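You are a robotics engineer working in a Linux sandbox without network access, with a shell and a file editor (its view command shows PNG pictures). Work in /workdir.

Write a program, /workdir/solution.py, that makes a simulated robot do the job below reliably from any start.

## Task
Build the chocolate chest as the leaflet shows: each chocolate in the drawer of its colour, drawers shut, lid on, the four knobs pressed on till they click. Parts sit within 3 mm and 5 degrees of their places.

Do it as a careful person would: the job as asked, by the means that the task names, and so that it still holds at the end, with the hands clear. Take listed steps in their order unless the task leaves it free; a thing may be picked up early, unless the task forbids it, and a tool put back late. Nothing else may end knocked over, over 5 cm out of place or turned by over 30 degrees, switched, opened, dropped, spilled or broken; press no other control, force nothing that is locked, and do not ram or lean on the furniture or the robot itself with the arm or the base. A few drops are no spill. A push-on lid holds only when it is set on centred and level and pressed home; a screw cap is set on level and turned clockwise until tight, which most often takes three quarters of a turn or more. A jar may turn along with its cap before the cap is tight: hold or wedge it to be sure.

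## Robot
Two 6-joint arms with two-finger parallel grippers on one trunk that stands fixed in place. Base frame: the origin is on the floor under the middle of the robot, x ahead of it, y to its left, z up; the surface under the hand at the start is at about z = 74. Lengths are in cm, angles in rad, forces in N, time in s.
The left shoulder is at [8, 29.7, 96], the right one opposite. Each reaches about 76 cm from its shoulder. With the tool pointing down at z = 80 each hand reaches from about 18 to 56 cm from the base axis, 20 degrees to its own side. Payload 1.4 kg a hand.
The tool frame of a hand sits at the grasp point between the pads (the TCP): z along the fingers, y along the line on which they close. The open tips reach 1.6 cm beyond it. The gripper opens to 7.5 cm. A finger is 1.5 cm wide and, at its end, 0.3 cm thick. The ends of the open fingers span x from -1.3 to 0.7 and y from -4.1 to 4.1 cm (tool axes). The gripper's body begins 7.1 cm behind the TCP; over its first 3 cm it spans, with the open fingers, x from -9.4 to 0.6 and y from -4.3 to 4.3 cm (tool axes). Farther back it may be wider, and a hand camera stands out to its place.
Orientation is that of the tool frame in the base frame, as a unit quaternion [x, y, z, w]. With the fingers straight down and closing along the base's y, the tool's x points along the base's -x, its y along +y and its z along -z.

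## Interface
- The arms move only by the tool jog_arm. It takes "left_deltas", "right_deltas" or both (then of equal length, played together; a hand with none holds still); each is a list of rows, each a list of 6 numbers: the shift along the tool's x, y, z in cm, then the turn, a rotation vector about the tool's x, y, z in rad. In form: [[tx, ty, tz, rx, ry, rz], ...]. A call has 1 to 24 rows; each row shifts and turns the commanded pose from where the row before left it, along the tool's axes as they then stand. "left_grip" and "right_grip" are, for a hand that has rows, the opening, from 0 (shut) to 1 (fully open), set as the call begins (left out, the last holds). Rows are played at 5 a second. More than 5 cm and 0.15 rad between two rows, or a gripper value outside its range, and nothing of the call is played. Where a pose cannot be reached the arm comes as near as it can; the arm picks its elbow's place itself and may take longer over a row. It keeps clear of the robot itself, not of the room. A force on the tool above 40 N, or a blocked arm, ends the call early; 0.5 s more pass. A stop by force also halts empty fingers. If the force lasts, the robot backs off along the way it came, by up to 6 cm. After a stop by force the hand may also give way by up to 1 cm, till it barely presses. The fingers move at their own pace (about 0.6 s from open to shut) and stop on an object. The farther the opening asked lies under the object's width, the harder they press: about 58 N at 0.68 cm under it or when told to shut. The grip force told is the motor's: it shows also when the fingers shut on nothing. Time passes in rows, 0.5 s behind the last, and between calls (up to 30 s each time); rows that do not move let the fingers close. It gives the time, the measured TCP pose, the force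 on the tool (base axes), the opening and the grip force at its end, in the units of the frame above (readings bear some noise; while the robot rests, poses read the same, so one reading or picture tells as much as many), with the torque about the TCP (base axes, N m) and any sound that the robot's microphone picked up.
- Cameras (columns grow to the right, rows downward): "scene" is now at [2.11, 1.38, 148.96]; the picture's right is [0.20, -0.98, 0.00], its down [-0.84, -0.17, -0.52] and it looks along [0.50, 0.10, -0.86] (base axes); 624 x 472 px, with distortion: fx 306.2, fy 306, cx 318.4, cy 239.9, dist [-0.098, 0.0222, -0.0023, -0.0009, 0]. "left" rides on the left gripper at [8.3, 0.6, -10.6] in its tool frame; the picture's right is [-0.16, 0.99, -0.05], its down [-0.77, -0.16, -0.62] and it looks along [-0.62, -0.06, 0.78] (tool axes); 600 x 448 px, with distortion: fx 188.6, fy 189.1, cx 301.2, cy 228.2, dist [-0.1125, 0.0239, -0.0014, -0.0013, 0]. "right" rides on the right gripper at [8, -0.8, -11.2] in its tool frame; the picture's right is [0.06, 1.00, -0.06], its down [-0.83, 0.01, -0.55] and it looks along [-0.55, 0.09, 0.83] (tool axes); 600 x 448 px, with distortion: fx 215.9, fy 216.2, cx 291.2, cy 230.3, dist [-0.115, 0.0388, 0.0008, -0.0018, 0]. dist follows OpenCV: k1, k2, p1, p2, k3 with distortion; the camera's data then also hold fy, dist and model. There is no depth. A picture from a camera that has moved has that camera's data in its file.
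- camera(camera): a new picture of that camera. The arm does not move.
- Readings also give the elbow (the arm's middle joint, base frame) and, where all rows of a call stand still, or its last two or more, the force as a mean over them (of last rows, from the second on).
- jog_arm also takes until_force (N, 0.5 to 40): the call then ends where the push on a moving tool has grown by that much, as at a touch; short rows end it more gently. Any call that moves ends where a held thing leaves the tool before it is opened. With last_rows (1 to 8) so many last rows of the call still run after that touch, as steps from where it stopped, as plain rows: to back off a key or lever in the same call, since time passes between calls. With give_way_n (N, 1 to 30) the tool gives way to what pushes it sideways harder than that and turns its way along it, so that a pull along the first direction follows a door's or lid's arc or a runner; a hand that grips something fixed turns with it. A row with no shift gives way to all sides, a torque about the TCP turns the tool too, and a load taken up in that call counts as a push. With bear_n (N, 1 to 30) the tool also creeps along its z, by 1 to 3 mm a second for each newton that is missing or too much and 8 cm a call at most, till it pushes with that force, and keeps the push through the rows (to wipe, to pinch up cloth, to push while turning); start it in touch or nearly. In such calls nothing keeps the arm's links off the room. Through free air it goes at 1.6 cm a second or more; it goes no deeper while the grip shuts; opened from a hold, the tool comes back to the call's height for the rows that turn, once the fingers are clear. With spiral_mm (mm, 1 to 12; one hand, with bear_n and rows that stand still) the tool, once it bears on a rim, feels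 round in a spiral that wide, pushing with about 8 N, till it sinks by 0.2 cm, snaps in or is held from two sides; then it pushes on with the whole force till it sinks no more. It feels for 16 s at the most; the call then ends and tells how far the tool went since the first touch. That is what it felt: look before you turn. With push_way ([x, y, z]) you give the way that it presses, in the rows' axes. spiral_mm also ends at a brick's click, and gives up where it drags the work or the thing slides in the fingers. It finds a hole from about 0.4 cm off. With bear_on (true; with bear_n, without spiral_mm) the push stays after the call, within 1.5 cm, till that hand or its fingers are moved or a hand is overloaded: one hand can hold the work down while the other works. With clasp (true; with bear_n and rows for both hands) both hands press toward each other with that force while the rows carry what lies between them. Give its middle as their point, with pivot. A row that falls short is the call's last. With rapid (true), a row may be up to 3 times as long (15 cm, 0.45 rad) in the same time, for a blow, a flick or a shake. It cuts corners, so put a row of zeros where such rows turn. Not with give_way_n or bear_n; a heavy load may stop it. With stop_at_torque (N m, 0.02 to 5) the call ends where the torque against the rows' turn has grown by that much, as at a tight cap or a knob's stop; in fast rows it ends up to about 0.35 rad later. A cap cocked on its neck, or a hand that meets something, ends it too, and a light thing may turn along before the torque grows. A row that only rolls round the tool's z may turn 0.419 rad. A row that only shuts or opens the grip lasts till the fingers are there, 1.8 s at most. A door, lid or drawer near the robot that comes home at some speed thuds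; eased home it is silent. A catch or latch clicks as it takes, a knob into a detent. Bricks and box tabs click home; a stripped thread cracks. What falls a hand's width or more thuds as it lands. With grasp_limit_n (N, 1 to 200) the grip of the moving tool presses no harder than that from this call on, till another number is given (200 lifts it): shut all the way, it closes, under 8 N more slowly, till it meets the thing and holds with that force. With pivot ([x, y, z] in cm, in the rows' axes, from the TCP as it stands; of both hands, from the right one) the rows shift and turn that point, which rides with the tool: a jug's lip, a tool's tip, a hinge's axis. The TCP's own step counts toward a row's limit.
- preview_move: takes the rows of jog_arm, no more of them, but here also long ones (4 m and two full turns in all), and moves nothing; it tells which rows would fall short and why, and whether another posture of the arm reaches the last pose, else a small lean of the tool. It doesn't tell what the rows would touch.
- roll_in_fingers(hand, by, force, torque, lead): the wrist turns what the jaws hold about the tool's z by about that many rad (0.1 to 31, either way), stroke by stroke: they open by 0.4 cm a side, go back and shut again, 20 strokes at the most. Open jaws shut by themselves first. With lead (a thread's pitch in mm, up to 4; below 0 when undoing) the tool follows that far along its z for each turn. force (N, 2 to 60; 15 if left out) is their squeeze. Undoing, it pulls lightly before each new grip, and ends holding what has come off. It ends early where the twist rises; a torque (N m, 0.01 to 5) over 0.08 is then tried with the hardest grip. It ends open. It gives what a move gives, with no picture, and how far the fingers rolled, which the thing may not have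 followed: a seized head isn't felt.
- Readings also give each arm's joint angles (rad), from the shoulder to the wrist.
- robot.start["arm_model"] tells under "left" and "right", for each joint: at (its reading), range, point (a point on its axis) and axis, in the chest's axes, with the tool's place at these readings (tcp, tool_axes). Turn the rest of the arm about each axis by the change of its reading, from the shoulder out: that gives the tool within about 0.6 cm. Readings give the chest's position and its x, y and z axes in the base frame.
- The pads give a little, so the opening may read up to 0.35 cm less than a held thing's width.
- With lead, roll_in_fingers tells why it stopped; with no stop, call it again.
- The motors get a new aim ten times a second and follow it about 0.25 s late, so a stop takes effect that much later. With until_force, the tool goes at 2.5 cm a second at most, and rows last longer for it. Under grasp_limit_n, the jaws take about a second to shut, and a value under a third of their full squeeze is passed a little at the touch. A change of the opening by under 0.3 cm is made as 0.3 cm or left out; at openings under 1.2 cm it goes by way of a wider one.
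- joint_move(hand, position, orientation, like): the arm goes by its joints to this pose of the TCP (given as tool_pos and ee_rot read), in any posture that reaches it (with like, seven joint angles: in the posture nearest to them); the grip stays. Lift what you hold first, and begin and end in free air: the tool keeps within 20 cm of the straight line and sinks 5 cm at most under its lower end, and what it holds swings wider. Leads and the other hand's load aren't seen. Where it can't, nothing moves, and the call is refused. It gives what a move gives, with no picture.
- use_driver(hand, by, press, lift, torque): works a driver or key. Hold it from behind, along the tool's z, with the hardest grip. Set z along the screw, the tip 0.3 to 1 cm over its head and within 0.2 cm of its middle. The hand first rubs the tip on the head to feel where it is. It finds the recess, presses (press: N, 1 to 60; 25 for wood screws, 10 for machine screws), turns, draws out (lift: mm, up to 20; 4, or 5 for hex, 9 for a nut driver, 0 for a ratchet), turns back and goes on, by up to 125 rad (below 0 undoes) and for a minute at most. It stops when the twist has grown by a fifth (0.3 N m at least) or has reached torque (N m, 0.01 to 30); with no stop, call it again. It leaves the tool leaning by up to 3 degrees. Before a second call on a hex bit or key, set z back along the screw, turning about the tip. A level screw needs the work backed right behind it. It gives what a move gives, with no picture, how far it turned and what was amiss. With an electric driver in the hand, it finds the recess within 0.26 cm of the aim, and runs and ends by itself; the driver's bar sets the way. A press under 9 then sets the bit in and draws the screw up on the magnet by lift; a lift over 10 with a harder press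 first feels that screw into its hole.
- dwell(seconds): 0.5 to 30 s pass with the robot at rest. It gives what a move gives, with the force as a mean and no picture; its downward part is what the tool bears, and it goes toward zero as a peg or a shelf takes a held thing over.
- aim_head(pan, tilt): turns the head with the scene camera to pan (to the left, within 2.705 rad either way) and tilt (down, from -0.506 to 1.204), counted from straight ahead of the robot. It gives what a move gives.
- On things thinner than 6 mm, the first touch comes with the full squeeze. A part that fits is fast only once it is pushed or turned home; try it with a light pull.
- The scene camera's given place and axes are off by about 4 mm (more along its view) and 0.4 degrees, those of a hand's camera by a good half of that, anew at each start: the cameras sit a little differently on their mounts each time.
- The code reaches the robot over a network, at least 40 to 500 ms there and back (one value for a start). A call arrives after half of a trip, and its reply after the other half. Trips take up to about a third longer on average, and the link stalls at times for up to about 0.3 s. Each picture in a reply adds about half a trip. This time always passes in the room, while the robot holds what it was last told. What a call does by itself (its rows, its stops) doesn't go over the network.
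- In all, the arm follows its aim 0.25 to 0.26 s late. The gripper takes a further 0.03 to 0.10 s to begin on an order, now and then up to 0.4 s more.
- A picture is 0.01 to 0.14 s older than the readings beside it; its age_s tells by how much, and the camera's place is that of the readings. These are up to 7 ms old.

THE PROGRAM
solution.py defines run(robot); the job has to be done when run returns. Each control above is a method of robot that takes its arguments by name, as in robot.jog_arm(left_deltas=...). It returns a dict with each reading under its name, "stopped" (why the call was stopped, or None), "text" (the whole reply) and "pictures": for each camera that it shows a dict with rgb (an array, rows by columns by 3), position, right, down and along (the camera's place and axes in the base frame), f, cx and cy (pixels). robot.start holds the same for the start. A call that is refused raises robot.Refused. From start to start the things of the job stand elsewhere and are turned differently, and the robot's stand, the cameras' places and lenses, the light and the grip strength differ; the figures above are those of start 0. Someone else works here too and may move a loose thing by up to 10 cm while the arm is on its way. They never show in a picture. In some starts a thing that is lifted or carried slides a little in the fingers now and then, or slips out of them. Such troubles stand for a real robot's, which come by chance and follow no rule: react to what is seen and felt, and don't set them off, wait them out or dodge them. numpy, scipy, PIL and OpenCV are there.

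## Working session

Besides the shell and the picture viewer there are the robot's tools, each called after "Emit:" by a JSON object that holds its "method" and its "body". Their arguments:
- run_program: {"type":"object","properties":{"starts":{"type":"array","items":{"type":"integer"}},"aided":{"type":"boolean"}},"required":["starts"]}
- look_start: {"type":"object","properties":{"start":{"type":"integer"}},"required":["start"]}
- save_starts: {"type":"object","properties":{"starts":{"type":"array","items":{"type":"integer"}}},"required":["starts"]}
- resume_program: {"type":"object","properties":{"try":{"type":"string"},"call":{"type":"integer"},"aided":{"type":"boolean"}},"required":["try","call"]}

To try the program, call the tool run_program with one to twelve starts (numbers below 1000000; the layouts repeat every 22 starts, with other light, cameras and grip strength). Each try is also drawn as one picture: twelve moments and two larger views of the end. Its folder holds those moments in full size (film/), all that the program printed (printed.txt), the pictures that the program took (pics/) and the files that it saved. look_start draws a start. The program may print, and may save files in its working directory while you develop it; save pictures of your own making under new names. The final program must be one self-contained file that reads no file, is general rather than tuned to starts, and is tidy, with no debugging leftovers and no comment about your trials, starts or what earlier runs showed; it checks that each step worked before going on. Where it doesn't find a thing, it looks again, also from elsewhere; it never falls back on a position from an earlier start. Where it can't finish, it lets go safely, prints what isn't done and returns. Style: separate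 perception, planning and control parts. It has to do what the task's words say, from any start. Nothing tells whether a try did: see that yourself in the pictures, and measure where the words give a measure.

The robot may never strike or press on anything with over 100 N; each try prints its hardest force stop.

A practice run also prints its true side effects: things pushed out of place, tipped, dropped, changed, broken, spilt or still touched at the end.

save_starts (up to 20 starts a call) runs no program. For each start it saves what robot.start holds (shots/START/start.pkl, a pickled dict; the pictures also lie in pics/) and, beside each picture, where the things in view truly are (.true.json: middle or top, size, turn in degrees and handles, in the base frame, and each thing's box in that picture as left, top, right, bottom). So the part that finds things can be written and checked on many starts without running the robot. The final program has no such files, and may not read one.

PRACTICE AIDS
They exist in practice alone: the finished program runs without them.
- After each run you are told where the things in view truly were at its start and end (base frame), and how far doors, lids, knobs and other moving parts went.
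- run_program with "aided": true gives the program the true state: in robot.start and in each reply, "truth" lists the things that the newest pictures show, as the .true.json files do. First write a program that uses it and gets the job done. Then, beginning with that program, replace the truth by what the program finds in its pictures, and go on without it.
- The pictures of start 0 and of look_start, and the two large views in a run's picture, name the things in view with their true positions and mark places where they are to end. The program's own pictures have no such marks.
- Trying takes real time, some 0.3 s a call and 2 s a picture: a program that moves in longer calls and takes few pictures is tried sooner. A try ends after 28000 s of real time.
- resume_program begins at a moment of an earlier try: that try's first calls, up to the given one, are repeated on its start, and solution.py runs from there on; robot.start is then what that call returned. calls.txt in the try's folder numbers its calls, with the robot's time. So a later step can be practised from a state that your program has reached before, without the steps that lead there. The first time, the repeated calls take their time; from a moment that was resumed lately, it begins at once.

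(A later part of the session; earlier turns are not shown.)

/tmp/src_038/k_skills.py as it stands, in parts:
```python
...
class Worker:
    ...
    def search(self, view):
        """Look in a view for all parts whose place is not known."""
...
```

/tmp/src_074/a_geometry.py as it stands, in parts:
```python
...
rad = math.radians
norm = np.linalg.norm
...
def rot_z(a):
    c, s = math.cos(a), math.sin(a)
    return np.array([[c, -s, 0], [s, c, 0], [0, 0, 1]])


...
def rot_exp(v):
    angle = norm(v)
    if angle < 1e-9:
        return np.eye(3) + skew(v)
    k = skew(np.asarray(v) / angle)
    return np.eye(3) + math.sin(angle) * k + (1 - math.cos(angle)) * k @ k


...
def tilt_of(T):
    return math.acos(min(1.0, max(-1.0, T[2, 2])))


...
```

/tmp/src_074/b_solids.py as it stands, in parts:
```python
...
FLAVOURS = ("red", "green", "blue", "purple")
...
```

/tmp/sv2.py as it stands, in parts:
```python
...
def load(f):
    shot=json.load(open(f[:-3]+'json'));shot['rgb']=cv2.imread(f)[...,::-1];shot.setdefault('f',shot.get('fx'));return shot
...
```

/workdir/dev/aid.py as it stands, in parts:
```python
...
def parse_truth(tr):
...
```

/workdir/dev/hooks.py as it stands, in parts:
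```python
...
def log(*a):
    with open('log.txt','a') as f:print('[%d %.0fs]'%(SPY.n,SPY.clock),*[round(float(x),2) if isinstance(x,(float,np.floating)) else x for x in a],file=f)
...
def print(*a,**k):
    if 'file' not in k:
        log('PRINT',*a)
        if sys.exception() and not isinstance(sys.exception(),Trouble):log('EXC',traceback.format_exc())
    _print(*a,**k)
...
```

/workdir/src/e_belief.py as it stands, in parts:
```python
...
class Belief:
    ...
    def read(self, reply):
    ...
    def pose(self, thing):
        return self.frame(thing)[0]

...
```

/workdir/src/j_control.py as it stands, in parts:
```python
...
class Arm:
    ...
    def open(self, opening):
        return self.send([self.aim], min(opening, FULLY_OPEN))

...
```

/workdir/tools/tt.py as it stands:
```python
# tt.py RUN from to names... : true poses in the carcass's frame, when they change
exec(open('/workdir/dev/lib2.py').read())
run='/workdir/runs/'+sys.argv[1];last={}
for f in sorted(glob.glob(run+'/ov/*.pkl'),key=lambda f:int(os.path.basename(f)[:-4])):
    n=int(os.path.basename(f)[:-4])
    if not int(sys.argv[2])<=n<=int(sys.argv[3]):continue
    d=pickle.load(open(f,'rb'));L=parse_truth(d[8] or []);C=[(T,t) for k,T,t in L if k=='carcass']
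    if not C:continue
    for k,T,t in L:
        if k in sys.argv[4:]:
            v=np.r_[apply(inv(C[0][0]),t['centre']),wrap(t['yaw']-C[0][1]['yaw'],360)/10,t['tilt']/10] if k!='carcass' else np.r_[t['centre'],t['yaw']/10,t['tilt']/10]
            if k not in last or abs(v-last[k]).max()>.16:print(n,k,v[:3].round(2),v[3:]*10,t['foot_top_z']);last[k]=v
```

```bash
cd /workdir && cat > /tmp/te.py <<'EOF'
import sys,glob,re,numpy as np
for d in sorted(sum([glob.glob('/workdir/runs/%s*'%g) for g in sys.argv[1:]],[])):
    try:L=open(d+'/log.txt').read().split('\n')
    except: continue
    T=[l for l in L if ' TRUE ' in l]
    out={}
    for l in T:
        m=re.search(r'TRUE (.*) \[(.*)\] (.*)',l);e=np.array(m[2].split(),float)
        if np.linalg.norm(e)<30: out.setdefault(m[1],[]).append((e,m[3]))
    s=[]
    for k,v in out.items():
        for e,t in (v[-4:] if k=='knob' else v[-1:]):
            if np.linalg.norm(e)>1.6 or float(t)>2:s.append('%s %s %s'%(k,e,t))
    print(d[-13:],len(T),'; '.join(s))
EOF
python3 /tmp/te.py 074 075 083 084; cat /tmp/gs.py
```

```text
074_start1019 29 purple drawer [-0.3  0.6  0.6] 90; green drawer [ 0.2 -0.   0.6] 90; blue drawer [-0.3  0.6  1.4] 90; red drawer [ 0.2 -0.   1.4] 90; blue chocolate [-0.9 -0.9  1.5] 0; red chocolate [-0.4 -0.4  1.5] 0; knob [-0.3  0.2  0.1] 90; knob [0.9 0.2 0.1] 90; knob [-0.3  0.2  1. ] 90; knob [ 0.2 -0.4  1. ] 90
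074_start1020 29 red drawer [0.6 0.5 0.4] 90; green drawer [-1.4  0.5  0.4] 90; green chocolate [-2.7 -0.9  0.3] 0; purple drawer [0.6 0.5 0.9] 90; blue drawer [0.  0.5 0.9] 90; blue chocolate [ 0.8 -1.7  0.8] 0; knob [ 0.7  0.  -0. ] 90; knob [-1.3 -0.  -0. ] 90; knob [0.7 0.  0.5] 90; knob [ 0.1 -0.1  0.5] 90
074_start1022 30 green drawer [ 0.  -0.2  0.7] 90; blue drawer [0.3 0.2 0.7] 90; green chocolate [-0.4 -1.3  0.9] 0; red drawer [0.8 0.4 1.3] 90; purple drawer [ 0.9 -0.6  1.3] 90; red chocolate [-1.4 -3.3  1.4] 0; purple chocolate [-0.3 -2.3  1.4] 0; lid [-1.3 -0.7  0.9] 0; knob [-0.2 -0.8  0.3] 90; knob [ 0.1 -0.4  0.3] 90; knob [ 0.6 -0.2  0.8] 90; knob [0.9 0.2 0.8] 90
074_start1023 29 divider [-0.3  1.7  1. ] 0; green drawer [-0.6  0.5  0.8] 90; blue drawer [-0.4  0.9  0.8] 90; green chocolate [1.3 1.4 0.9] 0; shelf [-0.3  1.7  0.4] 0; red drawer [0.8 0.4 1.3] 90; purple drawer [1.  0.8 1.3] 90; purple chocolate [ 2.  -0.9  1.5] 0; lid [-1.3 -0.7  1. ] 0; knob [-0.8 -0.1  0.3] 90; knob [-1.2  1.1  0.3] 90; knob [0.  0.5 0.9] 90; knob [0.2 0.9 0.9] 90
074_start1024 29 purple drawer [ 1.1 -0.5 -0.4] 90; green drawer [-1.2 -0.  -0.4] 90; green chocolate [-0.9  2.1 -0.5] 0; blue drawer [ 1.1 -0.5  0.5] 90; red drawer [ 0.2 -0.3  0.5] 90; knob [ 0.4 -0.6 -0.8] 90; knob [-1.1  0.4 -0.8] 90; knob [ 0.4 -0.6  0.1] 90; knob [0.3 0.1 0.1] 90
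074_start1035 28 green drawer [ 1.3  0.2 -0.4] 90; red drawer [-0.1  0.4 -0.4] 90; green chocolate [ 1.6  1.2 -0.2] 0; purple drawer [-0.1  0.3  0.9] 90; blue drawer [-0.1  0.4  0.9] 90; lid [-0.6 -1.5 -0.8] 0; knob [ 1.1  0.7 -0.9] 90; knob [ 0.4  0.1 -0.9] 90; knob [-0.3  0.8  0.4] 90; knob [0.4 0.1 0.4] 90
075_start1025 28 green drawer [0.  0.  0.3] 90; blue drawer [0.3 0.9 0.3] 90; shelf [-0.9  1.4  0.8] 0; red drawer [0.  0.  0.8] 90; purple drawer [0.3 0.9 0.8] 90; knob [ 0.6  0.3 -0.1] 90; knob [ 0.1  0.7 -0.1] 90; knob [0.6 0.3 0.4] 90; knob [0.1 0.7 0.4] 90
075_start1026 28 purple drawer [1.3 0.2 0.8] 90; green drawer [-0.6 -0.5  0.8] 90; purple chocolate [2.  0.8 0.8] 0; green chocolate [-0.6 -2.   0.8] 0; blue drawer [1.3 0.2 1.5] 90; red drawer [0.1 0.2 1.5] 90; blue chocolate [0.6 0.8 1.5] 0; red chocolate [-1.3  0.1  1.5] 0; lid [ 1.4 -0.7  1.2] 0; knob [ 2.  -0.1  0.4] 90; knob [-0.6 -0.1  0.4] 90; knob [ 0.6 -0.1  1.1] 90; knob [ 0.1 -0.8  1.1] 90
075_start1027 28 purple drawer [-0.3  0.6  0. ] 90; green drawer [-1.5  0.1  0. ] 90; blue drawer [1.1 0.3 1. ] 90; red drawer [-0.1 -0.1  1. ] 90; red chocolate [-1.6  0.8  1. ] 0; knob [ 0.1  0.8 -0.4] 90; knob [-0.5 -0.5 -0.4] 90; knob [ 0.7 -0.   0.6] 90; knob [-0.5 -0.5  0.6] 90
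075_start1028 29 green drawer [-0.6  0.4  0.9] 90; blue drawer [-0.8  0.1  0.9] 90; green chocolate [-0.6  1.6  0.9] 0; blue chocolate [-0.8 -1.5  0.9] 0; red drawer [ 0.  -0.3  1.1] 90; purple drawer [ 1.3 -0.6  1.1] 90; purple chocolate [1.3 0.5 1.2] 0; lid [-0.6  1.4  1.3] 0; knob [ 0.1 -0.4  0.4] 90; knob [-0.1 -0.7  0.4] 90; knob [0.8 0.3 0.6] 90; knob [ 2.  -0.   0.6] 90
075_start1029 27 blue drawer [-0.4  0.6  0.7] 90; green drawer [-1.1 -0.2  0.7] 90; green chocolate [-2.4  0.3  0.6] 0; red drawer [ 0.3 -0.2  1.7] 90; purple drawer [-1.1 -0.2  1.7] 90; red chocolate [1.1 0.5 1.7] 0; purple chocolate [ 0.3 -1.7  1.7] 0; lid [-1.4 -0.6  0.7] 0; knob [-0.3 -0.5  0.3] 90; knob [-0.3 -0.6  0.3] 90; knob [0.4 0.2 1.3] 90; knob [-1.   0.1  1.3] 90
075_start1030 20 green drawer [-0.8  0.5  0.5] 90; blue drawer [-1.1 -0.6  0.5] 90; green chocolate [-1.7 -0.7 -0.3] 0; red drawer [0.6 0.6 0.6] 90; purple drawer [-0.4  0.2  0.6] 90; knob [ 0.1 -0.2  0. ] 90; knob [-0.9 -0.6  0. ] 90; knob [0.7 0.6 0.1] 90; knob [ 0.5 -0.5  0.1] 90
075_start1031 29 green drawer [ 0.5 -0.7  0.6] 90; red drawer [-1.  -0.8  0.6] 90; green chocolate [0.3 1.8 0.7] 0; red chocolate [-1.1 -2.5  0.7] 0; purple drawer [1.2 0.  1.3] 90; blue drawer [ 0.4 -0.8  1.3] 90; purple chocolate [1.  2.  1.4] 0; knob [-0.2 -0.4  0.1] 90; knob [-0.3 -0.4  0.1] 90; knob [ 1.2 -0.3  0.8] 90; knob [ 0.4 -1.1  0.8] 90
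075_start1032 28 red drawer [ 0.4  0.6 -0.3] 90; green drawer [-0.3  0.3 -0.3] 90; red chocolate [ 1.6  1.8 -0.4] 0; shelf [-0.6  1.5  0.7] 0; purple drawer [0.4 0.6 0.6] 90; blue drawer [ 1.  -0.1  0.6] 90; knob [ 1.6  0.7 -0.8] 90; knob [-0.1 -0.1 -0.8] 90; knob [-0.2 -0.3  0.2] 90; knob [0.8 0.4 0.2] 90
083_start1037 28 purple drawer [-0.6  0.1  0.5] 90; red drawer [-0.9  0.3  0.5] 90; red chocolate [-1.5 -0.4  0.5] 0; shelf [0.1 1.2 1.3] 0; blue drawer [ 0.  -0.7  1.3] 90; green drawer [-0.2  1.   1.3] 90; knob [-0.5 -0.   0.1] 90; knob [-1.4  0.9  0.1] 90; knob [-1.2 -0.7  0.9] 90; knob [-0.8  0.2  0.9] 90
084_start1034 28 purple drawer [-0.7  1.   0.8] 90; red drawer [-1.4  0.3  0.8] 90; red chocolate [-2.1  2.1  0.9] 0; shelf [-0.7  1.7  0.9] 0; blue drawer [-1.4  0.3  1.9] 90; green drawer [-1.4  0.3  1.9] 90; blue chocolate [ 0.  -2.8  2. ] 0; green chocolate [-0.7 -2.1  2. ] 0; lid [-1.4  0.6  1. ] 0; knob [-0.7  0.3  0.3] 90; knob [-2.1  0.3  0.3] 90; knob [-0.7  0.3  1.4] 90; knob [-2.1  0.3  1.4] 90
084_start1038 29 purple drawer [ 0.9 -0.7  0.5] 90; red drawer [-0.7 -0.2  0.5] 90; red chocolate [-0.8 -1.2  0.7] 0; blue drawer [-0.4 -0.3  1.6] 90; green drawer [-0.7 -0.2  1.6] 90; blue chocolate [-1.6  1.   1.8] 0; green chocolate [0.4 0.1 1.8] 0; lid [-0.5 -1.4  0.8] 0; knob [-0.1 -0.3 -0. ] 90; knob [-1.2 -0.8 -0. ] 90; knob [-1.  -0.8  1.1] 90; knob [-0.4 -0.3  1.1] 90
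084_start1039 28 blue drawer [0.3 0.1 0.7] 90; green drawer [-1.5 -0.4  0.7] 90; green chocolate [-1.7  0.3  0.6] 0; red drawer [-1.2 -1.1  0.7] 90; purple drawer [0.7 0.  0.7] 90; red chocolate [-0.1 -0.   1.6] 0; purple chocolate [ 0.3 -1.1  1.6] 0; lid [ 0.8 -1.4  0.6] 0; knob [ 0.7 -0.5  0.3] 90; knob [-1.   0.3  0.3] 90; knob [-1.5 -0.9  0.3] 90; knob [0.4 0.2 0.3] 90
084_start1040 28 purple drawer [0.3 0.  0. ] 90; red drawer [ 1.6 -0.2  0. ] 90; blue drawer [-1.1  0.1  1.9] 90; green drawer [ 0.2 -0.1  1.9] 90; green chocolate [2.5 0.1 1.1] 0; lid [ 1.5 -0.9  0.9] 0; knob [ 0.3 -0.1 -0.5] 90; knob [ 1.5 -0.3 -0.5] 90; knob [-1.1 -0.   0.4] 90; knob [0.9 0.4 0.4] 90
084_start1048 28 purple drawer [-0.7 -0.4  0.8] 90; green drawer [-0.5 -0.7  0.8] 90; green chocolate [-1.3 -1.5  0.8] 0; blue drawer [ 0.8 -0.3  1.5] 90; red drawer [ 0.9 -0.6  1.5] 90; blue chocolate [1.3 0.3 1.5] 0; red chocolate [ 1.5 -1.4  1.5] 0; lid [-0.7 -1.4  1.2] 0; knob [-0.7 -0.7  0.4] 90; knob [-0.6 -1.   0.4] 90; knob [ 0.7 -0.7  1.1] 90; knob [ 1.5 -0.2  1.1] 90
084_start1050 29 green drawer [ 0.7 -0.9  0.9] 90; blue drawer [ 0.3 -0.1  0.9] 90; red drawer [ 0.1 -0.2  1.1] 90; purple drawer [-1.1  0.1  1.1] 90; red chocolate [ 0.1 -2.7  1.2] 0; knob [ 0.8 -0.6  0.4] 90; knob [0.3 0.3 0.4] 90; knob [-0.6 -0.4  0.6] 90; knob [-0.4 -0.3  0.6] 90
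084_start1052 22 green drawer [ 0.5 -0.3  0.5] 90; blue drawer [-0.5 -0.3  0.5] 90; red drawer [-0.2  0.4  0.7] 90; purple drawer [-0.5 -0.3  0.7] 90; lid [-0.7  1.2  0.9] 0; knob [ 0.5 -0.3  0. ] 90; knob [-0.5 -0.3  0. ] 90; knob [-0.2  0.4  0.2] 90; knob [-0.5 -0.3  0.2] 90
import glob,re,pickle,os
for f in sorted(glob.glob('runs/0[67]*/log.txt')):
    L=open(f).read().split('\n');cur=None
    for l in L:
        if ' PICK ' in l:
            m=re.search(r'PICK (\w+) chocolate (\w+) \w+ \[[^\]]*\] (-?\d+)',l);cur=m and m.group(1)+' '+m.group(2)[0]+m.group(3)
        m=re.search(r'^\[(\d+).* gap ([\d.]+) of ([\d.]+) ([\d.]+)',l)
        if m and cur:
            c=int(m.group(1));w=float(m.group(3));d=float(m.group(2))-w
            if float(m.group(4))>8 or d<-0.16:
                g=[]
                for k in range(c,c+22):
                    p=os.path.dirname(f)+'/ov/%03d.pkl'%k
                    if os.path.exists(p):g.append(pickle.load(open(p,'rb'))[4]-w)
                print(f.split('/')[1],c,cur,'%.2f'%w,'%.2f'%d,m.group(4),*['%.2f'%x for x in g if -1<x<0.2])
            cur=None
```

```bash
cd /workdir && cat src/c_models.py; sed -i "s#runs/0\[67\]\*/log.txt#runs/08[3-9]*/log.txt#" /tmp/gs.py; python3 /tmp/gs.py; cat /tmp/gf.py | head -20
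```

```text
# The parts at scale 1. Each has its origin in the middle of its foot and its front toward -y.

def carcass_solids():
    side, wall, front, back, floor, rail, ledge, top = 6.15, 6.47, -3.38, 3.5, 0.79, 1.45, 4.24, 9.04
    solids = [box("white", (-7.49, 7.49), (-4.62, 4.62), (0, floor)),
              box("pink", (-wall, wall), (back, 3.82), (floor, top)),
              box("white", (-0.39, 0.39), (front, -3.14), (floor, rail))]
    for s in (-1, 1):
        solids += [box("pink", (s * side, s * wall), (front, back), (floor, top)),
                   box("white", (s * 5.9, s * side), (front, back), (floor, ledge), traced=False),
                   box("pink", (s * 5.93, s * side), (front, -3.13), (ledge, 8.6), traced=False),
                   box("white", (s * 0.18, s * 0.39), (-3.14, back), (floor, rail)),
                   box("white", (s * 0.18, s * 0.39), (2.7, back), (rail, ledge))]
        solids += [box("white", (s * wall, s * (wall + 0.015)), (y, y + 1.25), (floor, top - 0.01))
                   for y in -2.79 + 2.367 * np.arange(3)]
    return solids + [box("white", (x, x + 1.25), (3.82, 3.835), (floor, top - 0.01))
                     for x in -5.56 + 2.467 * np.arange(5)]


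def drawer_solids(colour):
    return [box(colour, (-2.666, 2.666), (-3.385, -3.065), (0, 3.29)),
            box(colour, (-2.666, 2.666), (3.185, 3.385), (0, 3.29)),
            box(colour, (-2.666, -2.46), (-3.065, 3.185), (0, 3.29)),
            box(colour, (2.46, 2.666), (-3.065, 3.185), (0, 3.29)),
            box(colour, (-2.46, 2.46), (-3.065, 3.185), (0, 0.3), traced=False),
            turned("gold", [(0.2, 0), (0.2, 0.25), (0.2, 0.5)], PEG),
            turned(colour, [(1.73, 0.3), (1.73, 1.01)], pose((0, 0.06, 0)), traced=False)]


def shelf_solids():
    return [box("white", (-6.08, 6.08), (-3.21, 3.21), (0, 0.26)),
            box("white", (-0.36, 0.36), (-3.21, 3.21), (0.26, 3.8)),
            box("white", (-6.08, -5.87), (-3.21, 3.21), (0.26, 3.8)),
            box("white", (5.87, 6.08), (-3.21, 3.21), (0.26, 3.8))]


def lid_solids():
    return [box("pink", (-6.86, 6.86), (-4.0, 4.0), (0, 1.1)),
            box("gold", (-6.87, 6.87), (-0.7, 0.7), (0, 1.11)),
            box("gold", (-0.7, 0.7), (-4.01, 4.01), (0, 1.11)),
            turned("gold", [(2.2, 1.1), (2.2, 2.2), (1.5, 3.1)], traced=False)]


def stand_solids():
    return [box("wood", (-2.0, 2.0), (-4.5, 4.5), (MAT, STAND_FLOOR)),
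            box("wood", (-0.5, -0.2), (-3.8, 3.8), (STAND_FLOOR, 1.8), traced=False),
            box("wood", (0.2, 0.5), (-3.8, 3.8), (STAND_FLOOR, 1.8), traced=False)]


@lru_cache(maxsize=None)
def shape_of(kind, flavour=None):
    if kind == "drawer":
        return Shape(drawer_solids(flavour))
    if kind == "chocolate":
        return Shape([turned(flavour, [(1.33, 0), (1.36, 0.75), (1.36, 1.5), (1.19, 1.89),
                                       (0.76, 2.17), (0.1, 2.27)])])
    if kind == "knob":
        return Shape([turned("gold", [(0.73, 0), (0.733, 0.43), (0.73, 0.86)]),
                      turned("gold", [(0.85, 0.86), (0.853, 1.27), (0.85, 1.68), (0.47, 1.79),
                                      (0.05, 1.84)])])
    if kind == "divider":
        return Shape([box("gold", (-0.14, 0.14), (-3.22, 3.22), (0, 3.44))])
    return Shape({"carcass": carcass_solids, "shelf": shelf_solids, "lid": lid_solids,
                  "stand": stand_solids}[kind]())


MAIN_COLOUR = {"carcass": "pink", "lid": "pink", "shelf": "white"}
BACK_WALL = 3.83
STAND_FLOOR = 0.65
MAT = 0.09
PEG = pose((0, -3.385, 1.69), rot_x(math.pi / 2))
CUP = pose((0, 0.06, 0.3))
CUP_DEPTH = 0.71
SEATS = {"divider": pose((0, 0.18, 0.79)), "shelf": pose((0, 0.18, 4.24)),
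         "lid": pose((0, 0.22, 8.2))}
BAYS = [pose((x, 0.08, z)) for z in (0.79, 4.5) for x in (-3.13, 3.13)]

# The ways in which a part can lie on the table other than upright.
UPRIGHT = np.eye(3)
TIPPED = {"carcass": [rot_x(rad(-95.5)), rot_x(rad(98.5)), rot_y(rad(97)), rot_y(rad(-97))],
          "drawer": [rot_x(-QUARTER), rot_y(QUARTER), rot_y(-QUARTER), rot_y(math.pi)],
          "shelf": [rot_x(QUARTER), rot_y(QUARTER), rot_x(math.pi)],
          "divider": [rot_y(QUARTER)],
          "chocolate": [rot_x(QUARTER), rot_x(math.pi)],
          "knob": [rot_x(QUARTER), rot_x(math.pi)],
          "lid": [], "stand": []}

# The robot. A finger is given by cuts across it: z, its span in x, and its thickness at both edges.

PAD_MIDDLE = -0.05
FINGER_TIP = 1.6
FINGER_CUTS = ((FINGER_TIP, -0.62, 0.5, 0.2, 0.26), (-1.2, -2.6, 0.55, 0.45, 0.82),
               (-4.8, -5.6, 0.6, 1.6, 2.33), (-7.1, -9.2, 0.6, 2.4, 2.5))


def finger_solids(gap, side):
    rings = [[(x, PAD_MIDDLE + side * (gap / 2 + y), z)
              for x, thick in ((x0, t0), (x1, t1)) for y in (0, thick)]
             for z, x0, x1, t0, t1 in FINGER_CUTS]
    return [hull("black", lower + upper, traced=i == 0)
            for i, (lower, upper) in enumerate(zip(rings, rings[1:]))]


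@lru_cache(maxsize=None)
def gripper_shape(gap):
    return Shape(finger_solids(gap, -1) + finger_solids(gap, 1) + [
        box("black", (-9.4, 0.8), (-4.6, 4.6), (-10.1, -6.6), traced=False),
        box("black", (-9.3, -6.5), (-4.6, 4.6), (-6.6, -5.3), traced=False),
        box("black", (-8.2, -0.6), (-3.8, 3.8), (-20, -10.1), traced=False)])


@lru_cache(maxsize=None)
def link_shape(length, radius):
    profile = [(radius, z) for z in np.linspace(-3.5, length + 3.5, 4)]
    return Shape([turned("unknown", profile, traced=False)])


CAMERA_CUT = ((-1.1, -0.1), (-1.1, -1.0), (-0.2, -3.3), (1.7, -3.3), (1.7, -0.1))
CAMERA_SHAPE = Shape([hull("black", [(x, y, z) for x in (-1.7, 1.7) for y, z in CAMERA_CUT],
                           traced=False)], 1.0)
MOUNTING_BOARD = (Shape([box("unknown", (-20, 16.8), (-52, 52), (70, 84.8))] + [
    box("unknown", (-2, 12), (y - 6, y + 6), (84, 101)) for y in (-30, 30)], 3.0), np.eye(4), 1)


def link_poses(hand, q):
    """The arm's links, and the motor that stands out at the wrist, as cylinders with poses."""
    _, (_, shoulder, elbow, knuckle, wrist, _), axes = chain(hand, q)
    for start, span, radius in ((shoulder, elbow - shoulder, 5.0), (elbow, knuckle - elbow, 5.5),
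                                (knuckle, wrist - knuckle, 5.5), (wrist, 7 * axes[4], 4.0)):
        R = rot_z(math.atan2(span[1], span[0])) @ rot_y(math.acos(unit(span)[2]))
        yield link_shape(round(norm(span)), radius), pose(start, R)
import glob,re,sys
for f in sorted(glob.glob('runs/0[567]*/log.txt')):
    L=open(f).read().split('\n');out=[];cur=None
    for l in L:
        if ' PICK ' in l:
            m=re.search(r'PICK \w+ chocolate (\w+) \w+ \[[^\]]*\] (-?\d+)',l);cur=m and m.group(1)[0]+m.group(2)
        m=re.search(r' gap ([\d.]+) of ([\d.]+) ([\d.]+)',l)
        if m and cur:out.append('%s:%.2f/%s'%(cur,float(m.group(1))-float(m.group(2)),m.group(3)));cur=None
    if len(out)>3:print(f.split('/')[1][:3],f.split('start')[1][:4],*out)
```

```bash
cd /workdir && sed -i "s#runs/0\[567\]\*/log.txt#runs/08[3-9]*/log.txt#" /tmp/gf.py; python3 /tmp/gf.py; cat dev/aid.py | head -50; head -30 dev/lib2.py
```

```text
083 1037 r42:-0.04/3.4 l42:-0.06/3.9 r10:-0.06/5.1 l42:-0.10/5.3 l10:-0.08/6.5 r10:-0.08/5.2 l0:-0.10/5.8
084 1034 l42:-0.04/4.1 l10:-0.08/4.5 r42:-0.04/3.6 l10:-0.04/3.0 l42:-0.04/3.1 l0:-0.08/4.9 l10:-0.01/2.3
084 1038 r30:-0.03/2.9 r10:-0.06/3.9 r30:-0.09/4.8 l10:-0.06/4.4 l90:-0.02/1.6 l54:-0.08/4.1 l10:-0.04/2.6 r10:-0.06/3.0 l42:-0.06/4.7 l0:-0.08/5.1
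084 1039 r42:-0.09/6.1 l0:-0.07/6.2 r42:-0.05/2.4 l10:-0.02/2.6 r10:-0.07/3.9 l0:-0.05/3.0
084 1040 r20:-0.05/2.7 l42:-0.09/4.9 l10:-0.05/3.2 r30:-0.05/2.7 l10:-0.05/1.8 r0:-0.09/4.6 r10:-0.09/5.3
084 1048 r42:-0.05/2.8 r42:-0.06/4.2 r10:-0.09/4.9 r10:-0.08/4.9 l10:-0.05/5.1 l0:-0.05/3.0 l42:0.00/2.2 l10:-0.05/3.5
084 1050 r42:-0.07/4.8 l42:-0.04/2.9 r10:-0.02/3.6 l10:-0.04/3.0 l0:-0.09/5.1 r10:-0.02/2.7
084 1052 l10:-0.07/4.1 l42:-0.03/2.8 l10:-0.08/4.8 l0:-0.08/5.6 l0:-0.04/3.2 l0:-0.01/1.8
np.set_printoptions(precision=2,suppress=True,linewidth=200)
def wrap(a,p=2*math.pi):return (a+p/2)%p-p/2
def parse_truth(tr):
    out=[]
    for t in tr:
        n=t['name'];w=n.split()
        k={'chest carcass':'carcass','gold divider':'divider','white shelf insert':'shelf','gold bow lid':'lid','gold drawer knob':'knob'}.get(n)
        if 'paper drawer' in n:k=w[0]+' drawer'
        if 'foil chocolate' in n:k=w[0]+' chocolate'
        if not k:continue
        T=pose([*t['centre'][:2],t['foot_top_z'][0]],rot_z(rad(t['yaw'])))
        if 'drawer' in k:T=T@pose([0,0.25,0])
        out.append((k,T,t))
    return out
def truth_scale(tr):
    ref={'carcass':[15,9.25,9.06],'shelf':[12.15,6.43,3.8],'lid':[13.75,8.0,3.18]}
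    a=b=0
    for k,T,t in parse_truth(tr):
        if k in ref:a+=np.dot(ref[k],t['size']);b+=np.dot(ref[k],ref[k])
    return a/b
def overlay(view,zoom=2,focus=None,size=None):
    v=cv2.resize(np.clip(view.image[...,::-1],0,255).astype('u1'),None,fx=zoom,fy=zoom,interpolation=cv2.INTER_CUBIC)
    placed=view.bodies();st=view.stage(list(placed.values()));c=view.lens.centre
    for i,k in enumerate(placed):
        if isinstance(k,tuple):continue
        o=st.outline(i,5/zoom+1)
        if k is focus and len(o.pixels):c=o.pixels.mean(0)
        col=(255,255,0) if view.confirms(k) else (0,0,255) if k in view.fits else (0,255,255)
        for u in o.pixels:
            u=np.round((u+.5)*zoom-.5).astype(int);v[u[1]:u[1]+1+(zoom>2),u[0]:u[0]+1+(zoom>2)]=col
    if size:
        x0,y0=(np.clip(c-size/2,0,np.array(view.lens.size)-size)*zoom).astype(int);v=v[y0:y0+int(size*zoom),x0:x0+int(size*zoom)]
    return np.ascontiguousarray(v[::-1,::-1] if view.name!='scene' else v)
def grid(ims,cols,f):
    H=max(i.shape[0] for i in ims);W=max(i.shape[1] for i in ims);M=np.zeros((-(-len(ims)//cols)*H,cols*W,3),'u1')
    for k,i in enumerate(ims): M[k//cols*H:k//cols*H+i.shape[0],k%cols*W:k%cols*W+i.shape[1]]=i
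    cv2.imwrite(f,M)
import os
os.environ['OPENBLAS_NUM_THREADS']='1'
import pickle,glob,json,time,sys
for f in sorted(glob.glob('/workdir/src/*.py')): exec(compile(open(f).read(),f,'exec'))
exec(compile(open('/workdir/dev/aid.py').read(),'/workdir/dev/aid.py','exec'))
def from_truth(s):
    st=pickle.load(open('/workdir/shots/%d/start.pkl'%s,'rb'));B=Belief(st);seen=[];P={}
    tr=[]
    for f in sorted(glob.glob('/workdir/shots/%d/pics/*.true.json'%s)):
        t=json.load(open(f));tr+=t.get('things',t) if isinstance(t,dict) else t
    B['scale'][0]=truth_scale(tr);L=parse_truth(tr);B['table'][0]=np.median([T[2,3] for k,T,t in L])
    for k,T,t in L:
        if (k,t['centre']) in seen:continue
        seen.append((k,t['centre']));p=B.add_part(*k.split()[::-1]);P[k if k!='knob' else 'knob%d'%sum(a=='knob' for a,_ in seen)]=p
        T=T.copy();T[2,3]=STAND_FLOOR*(k=='divider');B.put(p,None,T,np.zeros(6))
        if k=='divider':P['stand']=B.add_part('stand');B.put(P['stand'],None,shifted(T,-Z*STAND_FLOOR),np.zeros(6))
    for h in HANDS:B.arms[h].q=PARKED[h]
    return B,P
TABLE=np.array([[16,-42],[95,-42],[95,75],[16,75]],'f4')
def load_ck(run,name):
    run=sorted(glob.glob('/workdir/runs/%s*'%run))[0]
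    t=[l for l in open(run+'/log.txt') if l.strip().endswith('CHECKPOINT '+name)][-1];t=float(t.split()[1][:-2])
    class U(pickle.Unpickler):
        def persistent_load(s,n):return globals()[n]
    for f in sorted(glob.glob('/workdir/ck/*.pkl'),key=lambda f:(round(abs(float(os.path.basename(f).split('_')[0])-t)-.01),abs(os.path.getmtime(f)-os.path.getmtime(run+'/log.txt')))):
        job,n,_=U(open(f,'rb')).load()
        if n==name:
            for p in job.belief.parts:p.shape=shape_of(p.kind,p.flavour)
            return job
def picture(run,c):
```

```bash
cd /workdir && cat > /tmp/co.py <<'EOF'
exec(open('/workdir/dev/lib2.py').read())
R=[]
for d in sorted(glob.glob('/workdir/runs/0[5-8]*')):
    fs=sorted(glob.glob(d+'/ov/*.pkl'),key=lambda f:int(os.path.basename(f)[:-4]))
    if len(fs)<200:continue
    acc={}
    for f in fs[len(fs)//4:]:
        try:tr=pickle.load(open(f,'rb'))[-1]
        except Exception: continue
        if not isinstance(tr,list):continue
        L=parse_truth(tr);D={k:(T,t) for k,T,t in L}
        if 'carcass' not in D:continue
        s=D['carcass'][1]['size'][0]/15
        for c in FLAVOURS:
            if c+' drawer' in D and c+' chocolate' in D:
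                T,t=D[c+' drawer'];u=D[c+' chocolate'][1]
                e=rot_z(-rad(t['yaw']))@(np.array(u['centre'])-t['centre'])-np.array([0,(0.25+0.06)*s,0])
                if norm(e)<0.8 and u['tilt']<3 and e[2]<-0.1:acc.setdefault(c,set()).add(tuple(e[:2].round(3)))
    for c,v in acc.items():
        if len(v)>=3:R.append(np.mean(list(v),0))
R=np.array(R)*10;r=norm(R,axis=1);print(len(R),R.mean(0),R.std(0));print(np.histogram(r,np.arange(0,4,.25))[0]);print(R[r>2.2])
EOF
python3 /tmp/co.py
```

```text
145 [-0.01  0.01] [0.78 0.98]
[ 4 12 19 20 21 28 28  7  4  1  1  0  0  0  0]
[[ 1.55  1.64]
 [-0.2   2.53]]
```

```bash
cd /workdir && grep -n "PRINT" runs/084_start1038/log.txt runs/084_start1039/log.txt | cut -c1-150; cat tools/lg.sh; n=$(grep -n "does not sit right" runs/084_start1038/log.txt | head -1 | cut -d: -f1); sed -n "$((n-42)),$((n))p" runs/084_start1038/log.txt | grep -v "  glide" | cut -c1-230
```

```text
runs/084_start1038/log.txt:288:[411 605s] PRINT Setback: the red chocolate does not sit right.
runs/084_start1038/log.txt:307:[458 676s] PRINT Setback: the red chocolate had fallen into a drawer.
runs/084_start1038/log.txt:751:[1028 1510s] PRINT Setback: the knob has slipped out.
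runs/084_start1038/log.txt:867:[1171 1744s] PRINT DONE
runs/084_start1039/log.txt:446:[610 829s] PRINT Setback: the hand does not get to the purple chocolate.
runs/084_start1039/log.txt:705:[924 1296s] PRINT DONE
#!/bin/bash
# lg.sh RUN from to [g]
if [ -d /workdir/runs/$1 ]; then f=/workdir/runs/$1/log.txt; else f=$(ls -d /workdir/runs/$1* | head -1)/log.txt; fi
awk -v a=$2 -v b=$3 '{n=substr($1,2)+0} n>=a&&n<=b' $f | if [ "$4" = g ]; then cat; elif [ "$4" = s ]; then grep -v ' glide \| look '; else grep -v ' glide '; fi | sed -E 's/ [0-9]+s\]/]/; s/-0\.( |\])/0\1/g; s/([0-9])\.( |\])/\1\2/g; s/  */ /g; s/\[ /[/g; s/ \]/]/g; s/chocolate/choc/g' | cut -c1-200
[362 541s] gap 2.76 of 2.85 4.8
[364 543s] look r [ 1.2  0.1  0.1 -0.   0.   0.1] 4 | red chocolate 1 0.89 0.98 0.94 [ 1.1  0.3  0.5 -0.4  1.1  0. ]
[364 543s] SETDOWN red chocolate [ 30. -10.] 30 [0. 0. 1.]
[367 548s] look r [-0.2 -0.3 -0.4  0.1  0.   0. ] 4 | red chocolate 1 0.81 1.00 0.94 [ 0.2  0.1  0.  -0.1  0.2 -0. ]
[372 553s] look r [-0.2 -0.1 -0.1  0.1  0.1  0. ] 5 | red chocolate 1 0.98 0.96 1.00 [-1.5 -0.5  0.   0.   0.   0. ]
[374 560s] PICK red chocolate left round [0.  0.  1.6] 10 0 at [ 30.  -10.2   0. ] 29 up [0. 0. 1.]
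[378 568s] look l [ 0.2  0.3 -0.3 -0.   0.1 -0.1] 4 | red chocolate 1 0.97 0.94 1.00 [ 0.2  0.2 -0.   0.   0.   0.2]
[380 570s] look l [ 0.2  0.2 -0.  -0.1 -0.  -0. ] 4 | red chocolate 1 0.99 0.99 1.00 [ 0.   0.1 -0.   0.   0.   0. ]
[385 577s] gap 2.79 of 2.85 4.4
[387 579s] look l [ 0.4  0.7 -0.3 -0.2  0.  -0. ] 4 | red chocolate 1 0.80 0.99 0.99 [-0.  -1.2 -0.6  0.7  0.1  0. ]
[392 586s] look l [ 0.3 -0.  -0.4  0.   0.3  0. ] 3 | carcass 1 0.90 0.88 0.75 [-0.  0. -0. -0. -0. -0.] | red chocolate 1 0.79 1.00 0.88 [-0.   0.3  0.7  0.  -0.   0.1]
[393 586s] look l [-0.1 -0.   0.  -0.   0.  -0. ] 4 | red chocolate 1 0.83 1.00 0.88 [-0.   0.1  0.2 -0.1 -0.   0. ] | red drawer 1 0.72 0.98 0.05 [ 0.  -0.3  0.1 -0.1 -0.  -0.1] | carcass 1 0.91 0.90 0.74 [-0.  0. -0. -0. -0. -0.
[397 592s] look l [ 0.1  0.1 -0.1  0.   0.1  0. ] 2 | red chocolate 1 0.87 0.92 0.34 [ 0.   0.   0.1 -0.  -0.  -0.1] | red drawer 0 0.00 0.00 0.00 [-0.  0. -0.  0.  0.  0.] | carcass 1 0.91 0.89 0.77 [ 0.  0. -0. -0. -0. -0.]
[397 592s] STEER red chocolate [-0.07  3.4 ] True [-0.1  0.1  0.7] [-0.1  0.1  0.7] F [-1.  0.  0.]
[399 594s] look l [ 0.1  0.1 -0.1  0.   0.   0. ] 1 | red chocolate 0 0.00 0.00 0.00 [ 0.  0. -0.  0. -0.  0.] | red drawer 0 0.00 0.00 0.00 [-0.  0. -0.  0.  0.  0.] | carcass 1 0.82 0.87 0.79 [-0.  0. -0. -0. -0. -0.]
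[399 594s] STEER red chocolate [-0.07  1.2 ] True [-0.1  0.2 -1.3] [-0.1  0.2 -1.3] F [0. 0. 0.]
[401 596s] look l [ 0.1 -0.1  0.   0.   0.   0. ] 1 | red chocolate 0 0.00 0.00 0.00 [ 0.  0.  0.  0. -0.  0.] | red drawer 0 0.00 0.00 0.00 [-0.  0. -0.  0.  0.  0.] | carcass 1 0.85 0.89 0.77 [ 0.  0. -0. -0. -0. -0.]
[401 596s] STEER red chocolate [-0.07  0.45] True [-0.2 -1.1 -0.5] [-0.2 -1.1 -0.5] F [0. 1. 0.]
[403 597s] look l [ 0.1  0.1 -0.1  0.   0.   0. ] 1 | red chocolate 0 0.00 0.00 0.00 [ 0.  0. -0.  0. -0.  0.] | red drawer 0 0.00 0.00 0.00 [-0.  0. -0.  0.  0. -0.] | carcass 1 0.85 0.87 0.79 [ 0.  0. -0. -0. -0. -0.]
[403 597s] STEER red chocolate [0.  0.2] True [-0.1 -1.9 -1.1] [-0.1 -1.9 -1.1] F [-2.  1.  0.]
[406 600s] look l [ 0.  -0.3 -0.2  0.   0.   0. ] 1 | red chocolate 0 0.00 0.00 0.00 [0. 0. 0. 0. 0. 0.] | red drawer 0 0.00 0.00 0.00 [-0.  0. -0.  0.  0. -0.] | carcass 1 0.90 0.89 0.81 [ 0. -0. -0.  0.  0.  0.]
[406 600s] LOOKAT [46.  8. 77.]
[409 603s] look l [ 0.3 -0.3  0.3 -0.1  0.2  0.1] 8 | red chocolate 1 0.71 1.00 0.99 [-1.2  1.1  2.3  1.4 -0.4  0. ] | red drawer 1 0.69 0.93 0.84 [-0.1 -0.4  0.2 -0.   0.1  0.3] | carcass 1 0.88 0.85 0.57 [ 0.1  2.3 -0.  -0.  -0.
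[409 603s] INSERTED red chocolate [ -0.9  -1.4   2.3   1.3   0.9 100. ]
[409 603s] LOOKAT [46.  8. 77.]
[411 605s] look l [-0.1 -0.  -0.2 -0.   0.1 -0. ] 8 | red chocolate 1 0.64 1.00 1.00 [-1.4  1.6  7.   1.2  0.3 -0. ] | red drawer 1 0.64 0.94 0.83 [-0.  -0.1  0.   0.   0.   0.1] | carcass 1 0.88 0.87 0.56 [ 0.   0.1 -0.  -0.  -0.
[411 605s] PRINT Setback: the red chocolate does not sit right.
```

```bash
cd /workdir && python3 tools/tt.py 084_start1038 385 412 "red choc" "carcass" "red drawer" | cut -c1-260; python3 tools/ov.py 084_start1038 2 200 3 393 397 399 403 406 409
```

```text
387 carcass [43.2  5.  79.3] [-119.    0.] [74.6, 84.1]
387 red drawer [-3.35 -0.14  2.6 ] [ 0. 90.] [75.5, 78.9]
409 carcass [43.4  4.9 79.3] [-120.    0.] [74.6, 84.1]
```

View /tmp/ov.png

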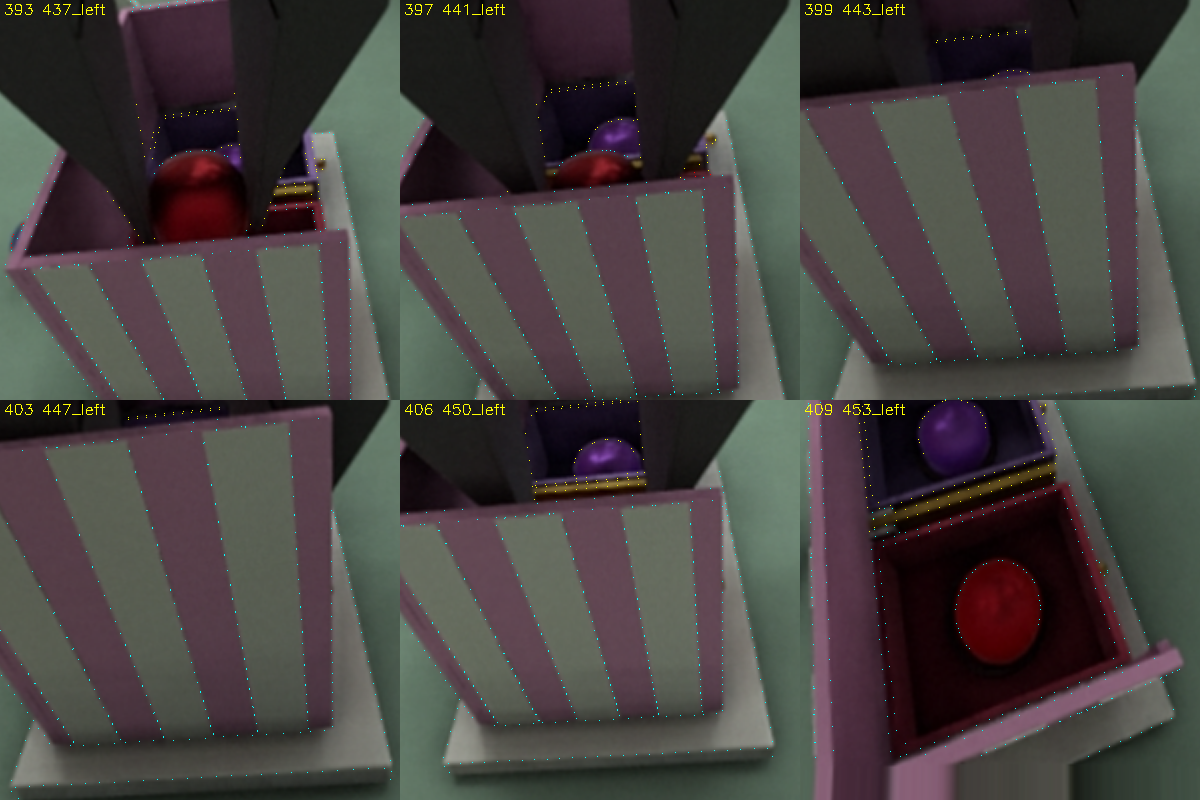

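```bash
cd /workdir && python3 tools/tt.py 084_start1038 385 412 "red chocolate" "purple chocolate"| cut -c1-260; grep -n "def spot_in_drawer" -A42 src/g_search.py; grep -n "^def freedom" -B12 -A95 src/f_tracker.py
```

```text
387 red chocolate [20.08 -4.88  3.7 ] [-4.  1.] [77.1, 79.5]
387 purple chocolate [3.44 0.19 2.4 ] [135.   0.] [75.8, 78.2]
392 red chocolate [-3.15  0.31  7.5 ] [-53.   7.] [80.7, 83.5]
397 red chocolate [-3.45  0.03  6.1 ] [-53.   6.] [79.4, 82.1]
399 red chocolate [-3.45  0.03  3.6 ] [-53.   6.] [76.9, 79.6]
401 red chocolate [-3.4  -0.06  3.  ] [-53.   5.] [76.2, 78.9]
403 red chocolate [-3.4  -0.06  2.6 ] [-53.   5.] [75.9, 78.6]
406 red chocolate [-3.4  -0.06  2.4 ] [-53.   0.] [75.8, 78.2]
283:def spot_in_drawer(view, part, drawer):
284-    """Where in an open drawer a patch like a small part stands out; None if nowhere."""
285-    placed, lens = view.bodies(), view.lens
286-    placed.pop(part, None)
287-    spots = np.mgrid[-2.2:2.3:0.2, -2.8:2.9:0.2, 1.7:2].reshape(3, -1).T
288-    points = apply(placed[drawer][1], spots * view.belief.scale)
289-    depth = view.stage(list(placed.values())).cast(lens.project(points))[0]
290-    seen = lens.sees(points) & (depth > points[:, 2])
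291-    hsv = lookup(view.hsv, lens.project(points[seen]))
292-    vivid, choices = likeness(hsv, part.colour) * vividness(hsv), [(0.14, None)]
293-    for spot in spots[::3]:
294-        apart = norm(spots[seen] - spot, axis=1) / part.shape.high[0]
295-        patch, rest = vivid[apart < 0.7], vivid[apart > 1.25]
296-        if len(patch) > 25 * part.shape.high[0] ** 2 and len(rest) > 120:
297-            choices.append((patch.mean() - np.percentile(rest, 80), spot))
298-    return max(choices, key=lambda choice: choice[0])[1]
299-
300-
301-def find_in_drawers(view, part):
302-    """Whether a small part is seen to have fallen into a drawer."""
303-    for drawer in view.belief.located():
304-        if part.is_round and drawer.kind == "drawer" and view.confirms(drawer.root()):
305-            spot = spot_in_drawer(view, part, drawer)
306-            if spot is not None:
307-                view.belief.put(part, drawer, pose(spot - part.shape.middle), ANY_WAY * 0.3)
308-                return True
309-    return False
310-
311-
312-# Where each bay's colour is printed, in cm to the right and up: the drawer in its panel, in that
313-# panel's list of parts, and its chocolate in the next panel's list.
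314-LEAFLET_MARKS = ([(0, 0), (6.2, 5.4), (16.6, 5.4)], [(2.2, -1.0), (3.4, 5.4), (13.8, 5.4)],
315-                 [(-10.7, -7.6), (-4.1, -3.7), (6.3, -3.8)], [(-8.5, -8.5), (-6.9, -3.7), (3.5, -3.8)])
316-
317-
318-def read_leaflet(view):
319-    """How well each order of the colours over the bays fits the leaflet, from 0 to 1."""
320-    back, density = inv(view.camera()[0]), 2.5
321-    across, up = np.meshgrid(np.arange(-42, 42, 1 / density), np.arange(0, 45, 1 / density))
322-    points = np.dstack([across, up, 0 * up])
323-    votes = dict.fromkeys(itertools.permutations(FLAVOURS), 0.0)
324-    for distance, yaw in itertools.product((70, 77, 84, 91), np.linspace(-0.4, 0.4, 9)):
325-        sheet = pose((distance, 15, view.belief.table), rot_z(yaw) @ rot_y(0.4) @ np.c_[-Y, Z, -X])
207-        bound = spread @ np.linalg.solve(np.eye(7) + self.information @ spread, self.pull)
208-        return (bound @ (self.pull - self.information @ bound)
209-                + (free - bound) @ (2 * self.pull - self.information @ (free + bound)))
210-
211-
212-def relative(view, thing):
213-    """How a thing's twist in the camera's frame, and its growth, depend on the state."""
214-    belief, (camera, camera_J) = view.belief, view.camera()
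215-    growth = belief.columns("scale", [[isinstance(thing, Part) / belief.scale]])
216-    return np.vstack([adjoint(inv(camera)) @ (belief.frame(thing)[1] - camera_J), growth])
217-
218-
219:def freedom(part):
220-    if part.parent in HANDS:
221-        return ON_PADS + np.array([0, 0.1, 0, 0.1, 0, 0.1]) * (part.kind == "lid")
222-    if part.parent is None:
223-        return ON_TABLE
224-    return ON_RUNNERS if part.kind == "drawer" else ANY_WAY
225-
226-
227-def check_facing(view, drawer):
228-    """Weigh which end of a drawer shows the gold peg, and turn the model round if need be."""
229-    placed = view.bodies()
230-    _, T, scale = placed[drawer]
231-    lens, stage = view.lens, view.stage(list(placed.values()))
232-    for sign, end in ((1, T), (-1, T @ HALF_TURN)):
233-        peg = apply(end, (PEG[:3, 3] - Y * 0.3) * scale)
234-        face = apply(end, (PEG[:3, 3] + [(x, -0.02, z) for x in (-1.5, 1.5) for z in (-0.5, 0, 0.5)])
235-                     * scale)
236-        points = np.vstack([peg, face])
237-        size = 0.4 * lens.f / peg[2]
238-        if (-unit(peg) @ -end[:3, 1] < 0.25 or size < 2.2 or not lens.sees(points).all()
239-                or (stage.cast(lens.project(points))[0] < points[:, 2] - 0.8).any()):
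240-            continue
241-        spots = lens.project(peg) + np.mgrid[-5:6, -5:6].T * size / 5
242-        plain = np.median(sample(view.image, lens.project(face)[None])[0], axis=0)
243-        basis = np.c_[plain, unit(np.array([1.0, 0.8, 0.35])) * norm(plain)]
244-        gold = np.linalg.lstsq(basis, sample(view.image, spots).reshape(-1, 3).T, rcond=None)[0][1]
245-        gold = gold.reshape(11, 11) / (0.45 if drawer.flavour == "red" else 0.18)
246-        if gold[::10, ::10].max() < 1:
247-            drawer.facing += sign * np.clip(2 * gold[2:9, 2:9].max() - 2, -1, 1) * min(size / 3, 2)
248-    if drawer.facing < 0:
249-        drawer.local = drawer.local @ HALF_TURN
250-    drawer.facing = min(abs(drawer.facing), 2.5)
251-
252-
253-def track_part(view, part, slack):
254-    """Fit a part that may have shifted by about `slack`, and update the belief.
255-
256-    What it carries is fitted along with it, as far as that is not in focus itself.
257-    """
258-    belief, J, placed = view.belief, relative(view, part), view.bodies()
259-    movers = {part} if view.confirms(part.root()) else {part, part.root()}
260-    spread = J @ belief.cov @ J.T
261-    loose = np.hstack([J[:, belief.slots[m]] * freedom(m) * slack for m in movers])
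262-    body = joined(belief.pieces(part, view.focus)), *placed[part][1:]
263-    others = [placed[thing] for thing in placed if thing not in belief.family(part, view.focus)]
264-    fit = Fit(view, body, others, spread * 1.5 + loose @ loose.T, slack > 0)
265-    if fit.good:
266-        if fit.surprise(spread) > 16:
267-            for mover in movers:
268-                belief.loosen(mover, freedom(mover) * max(slack, 0.2))
269-        belief.update(J, fit.information, fit.pull)
270-        if part.kind == "drawer" and part.root() is part:
271-            check_facing(view, part)
272-    view.fits[part] = fit
273-    return fit.good
274-
275-
276-def track_fingers(view):
277-    """The hand's own fingers tell how its camera sits on the bracket."""
278-    belief, J, placed = view.belief, relative(view, view.name), view.bodies()
279-    fit = Fit(view, placed.pop(view.name), list(placed.values()), J @ belief.cov @ J.T)
280-    if fit.good:
281-        belief.update(J, fit.information * 0.3, fit.pull * 0.3)
282-
283-
284-def track(view, focus=(), most=7):
285-    """Update the belief by the parts in focus and the other parts that show best."""
286-    belief, placed = view.belief, view.bodies()
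287-    view.focus, sizes = focus, {}
288-    for part in belief.located():
289-        shape, T, scale = placed[part]
290-        points = apply(T, shape.skin[::len(shape.skin) // 40 + 1] * scale)
291-        share = view.lens.sees(points).mean()
292-        edge_on = part.kind == "divider" and part.parent == view.name and abs(part.local[1, 0]) > 0.7
293-        if shape.traced.any() and not edge_on and share > (0.1 if part in focus else 0.5):
294-            sizes[part] = share * shape.radius / norm(points.mean(axis=0))
295-    for rank, part in enumerate(sorted(sizes, key=lambda p: (p.root() is not p, -sizes[p]))):
296-        if part in focus:
297-            if not track_part(view, part, 0.08) and view.fits[part].shown > 0.2:
298-                track_part(view, part, 0.7)
299-        elif rank < most and part.root() is part:
300-            track_part(view, part, 0.04)
```

```bash
cd /workdir && cat > /tmp/ci.py <<'EOF'
exec(open('/workdir/dev/lib2.py').read())
import re
rows=[]
for d in sorted(glob.glob('/workdir/runs/0[5-8]*')):
    if not os.path.exists(d+'/log.txt'):continue
    for l in open(d+'/log.txt'):
        m=re.match(r'\[(\d+) .*INSERTED (\w+) chocolate \[(.*)\]',l)
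        if not m:continue
        c=int(m[1]);e=np.array(m[3].split(),float)
        try:tr=pickle.load(open(d+'/ov/%03d.pkl'%c,'rb'))[-1]
        except Exception: continue
        if not isinstance(tr,list):continue
        D={k:(T,t) for k,T,t in parse_truth(tr)}
        if m[2]+' chocolate' not in D or m[2]+' drawer' not in D:continue
        u=D[m[2]+' chocolate'][1];t=D[m[2]+' drawer'][1]
        tilt=math.degrees(tilt_of(pose(R=rot_exp(e[3:]/57.3))))
        up=t['centre'][2]>D['carcass'][1]['centre'][2]
        rows.append((norm(e[:2]),e[2],tilt,u['tilt'],u['centre'][2]-t['centre'][2],up))
        if u['tilt']>2 or norm([e[0],e[1],max(e[2],0)])>2.6 or tilt>3.5:print(d[-13:],c,m[2],'upper' if up else 'lower',e[:3],'%.1f'%tilt,'true',u['tilt'],'%.1f'%(u['centre'][2]-t['centre'][2]))
R=np.array(rows);print(len(R));
for up in (0,1):print(np.percentile(R[R[:,5]==up][:,:3],[2,10,50,90,98],axis=0).T)
EOF
python3 /tmp/ci.py
```

```text
058_start1006 304 green lower [1.5 0.9 9.6] 1.3 true 0 -0.2
071_start1035 756 red lower [1.  1.2 0.6] 0.6 true 7 -0.2
074_start1022 715 blue lower [-0.6  2.3  2.1] 0.7 true 0 -0.2
084_start1038 409 red lower [-0.9 -1.4  2.3] 1.4 true 0 -0.2
192
[[ 0.14  0.32  1.    1.66  2.02]
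 [-0.5   0.    0.6   1.2   2.1 ]
 [ 0.08  0.15  0.35  0.53  0.7 ]]
[[ 0.19  0.32  0.81  1.36  1.78]
 [-0.42 -0.2   0.6   1.1   1.54]
 [ 0.    0.07  0.2   0.4   0.5 ]]
```

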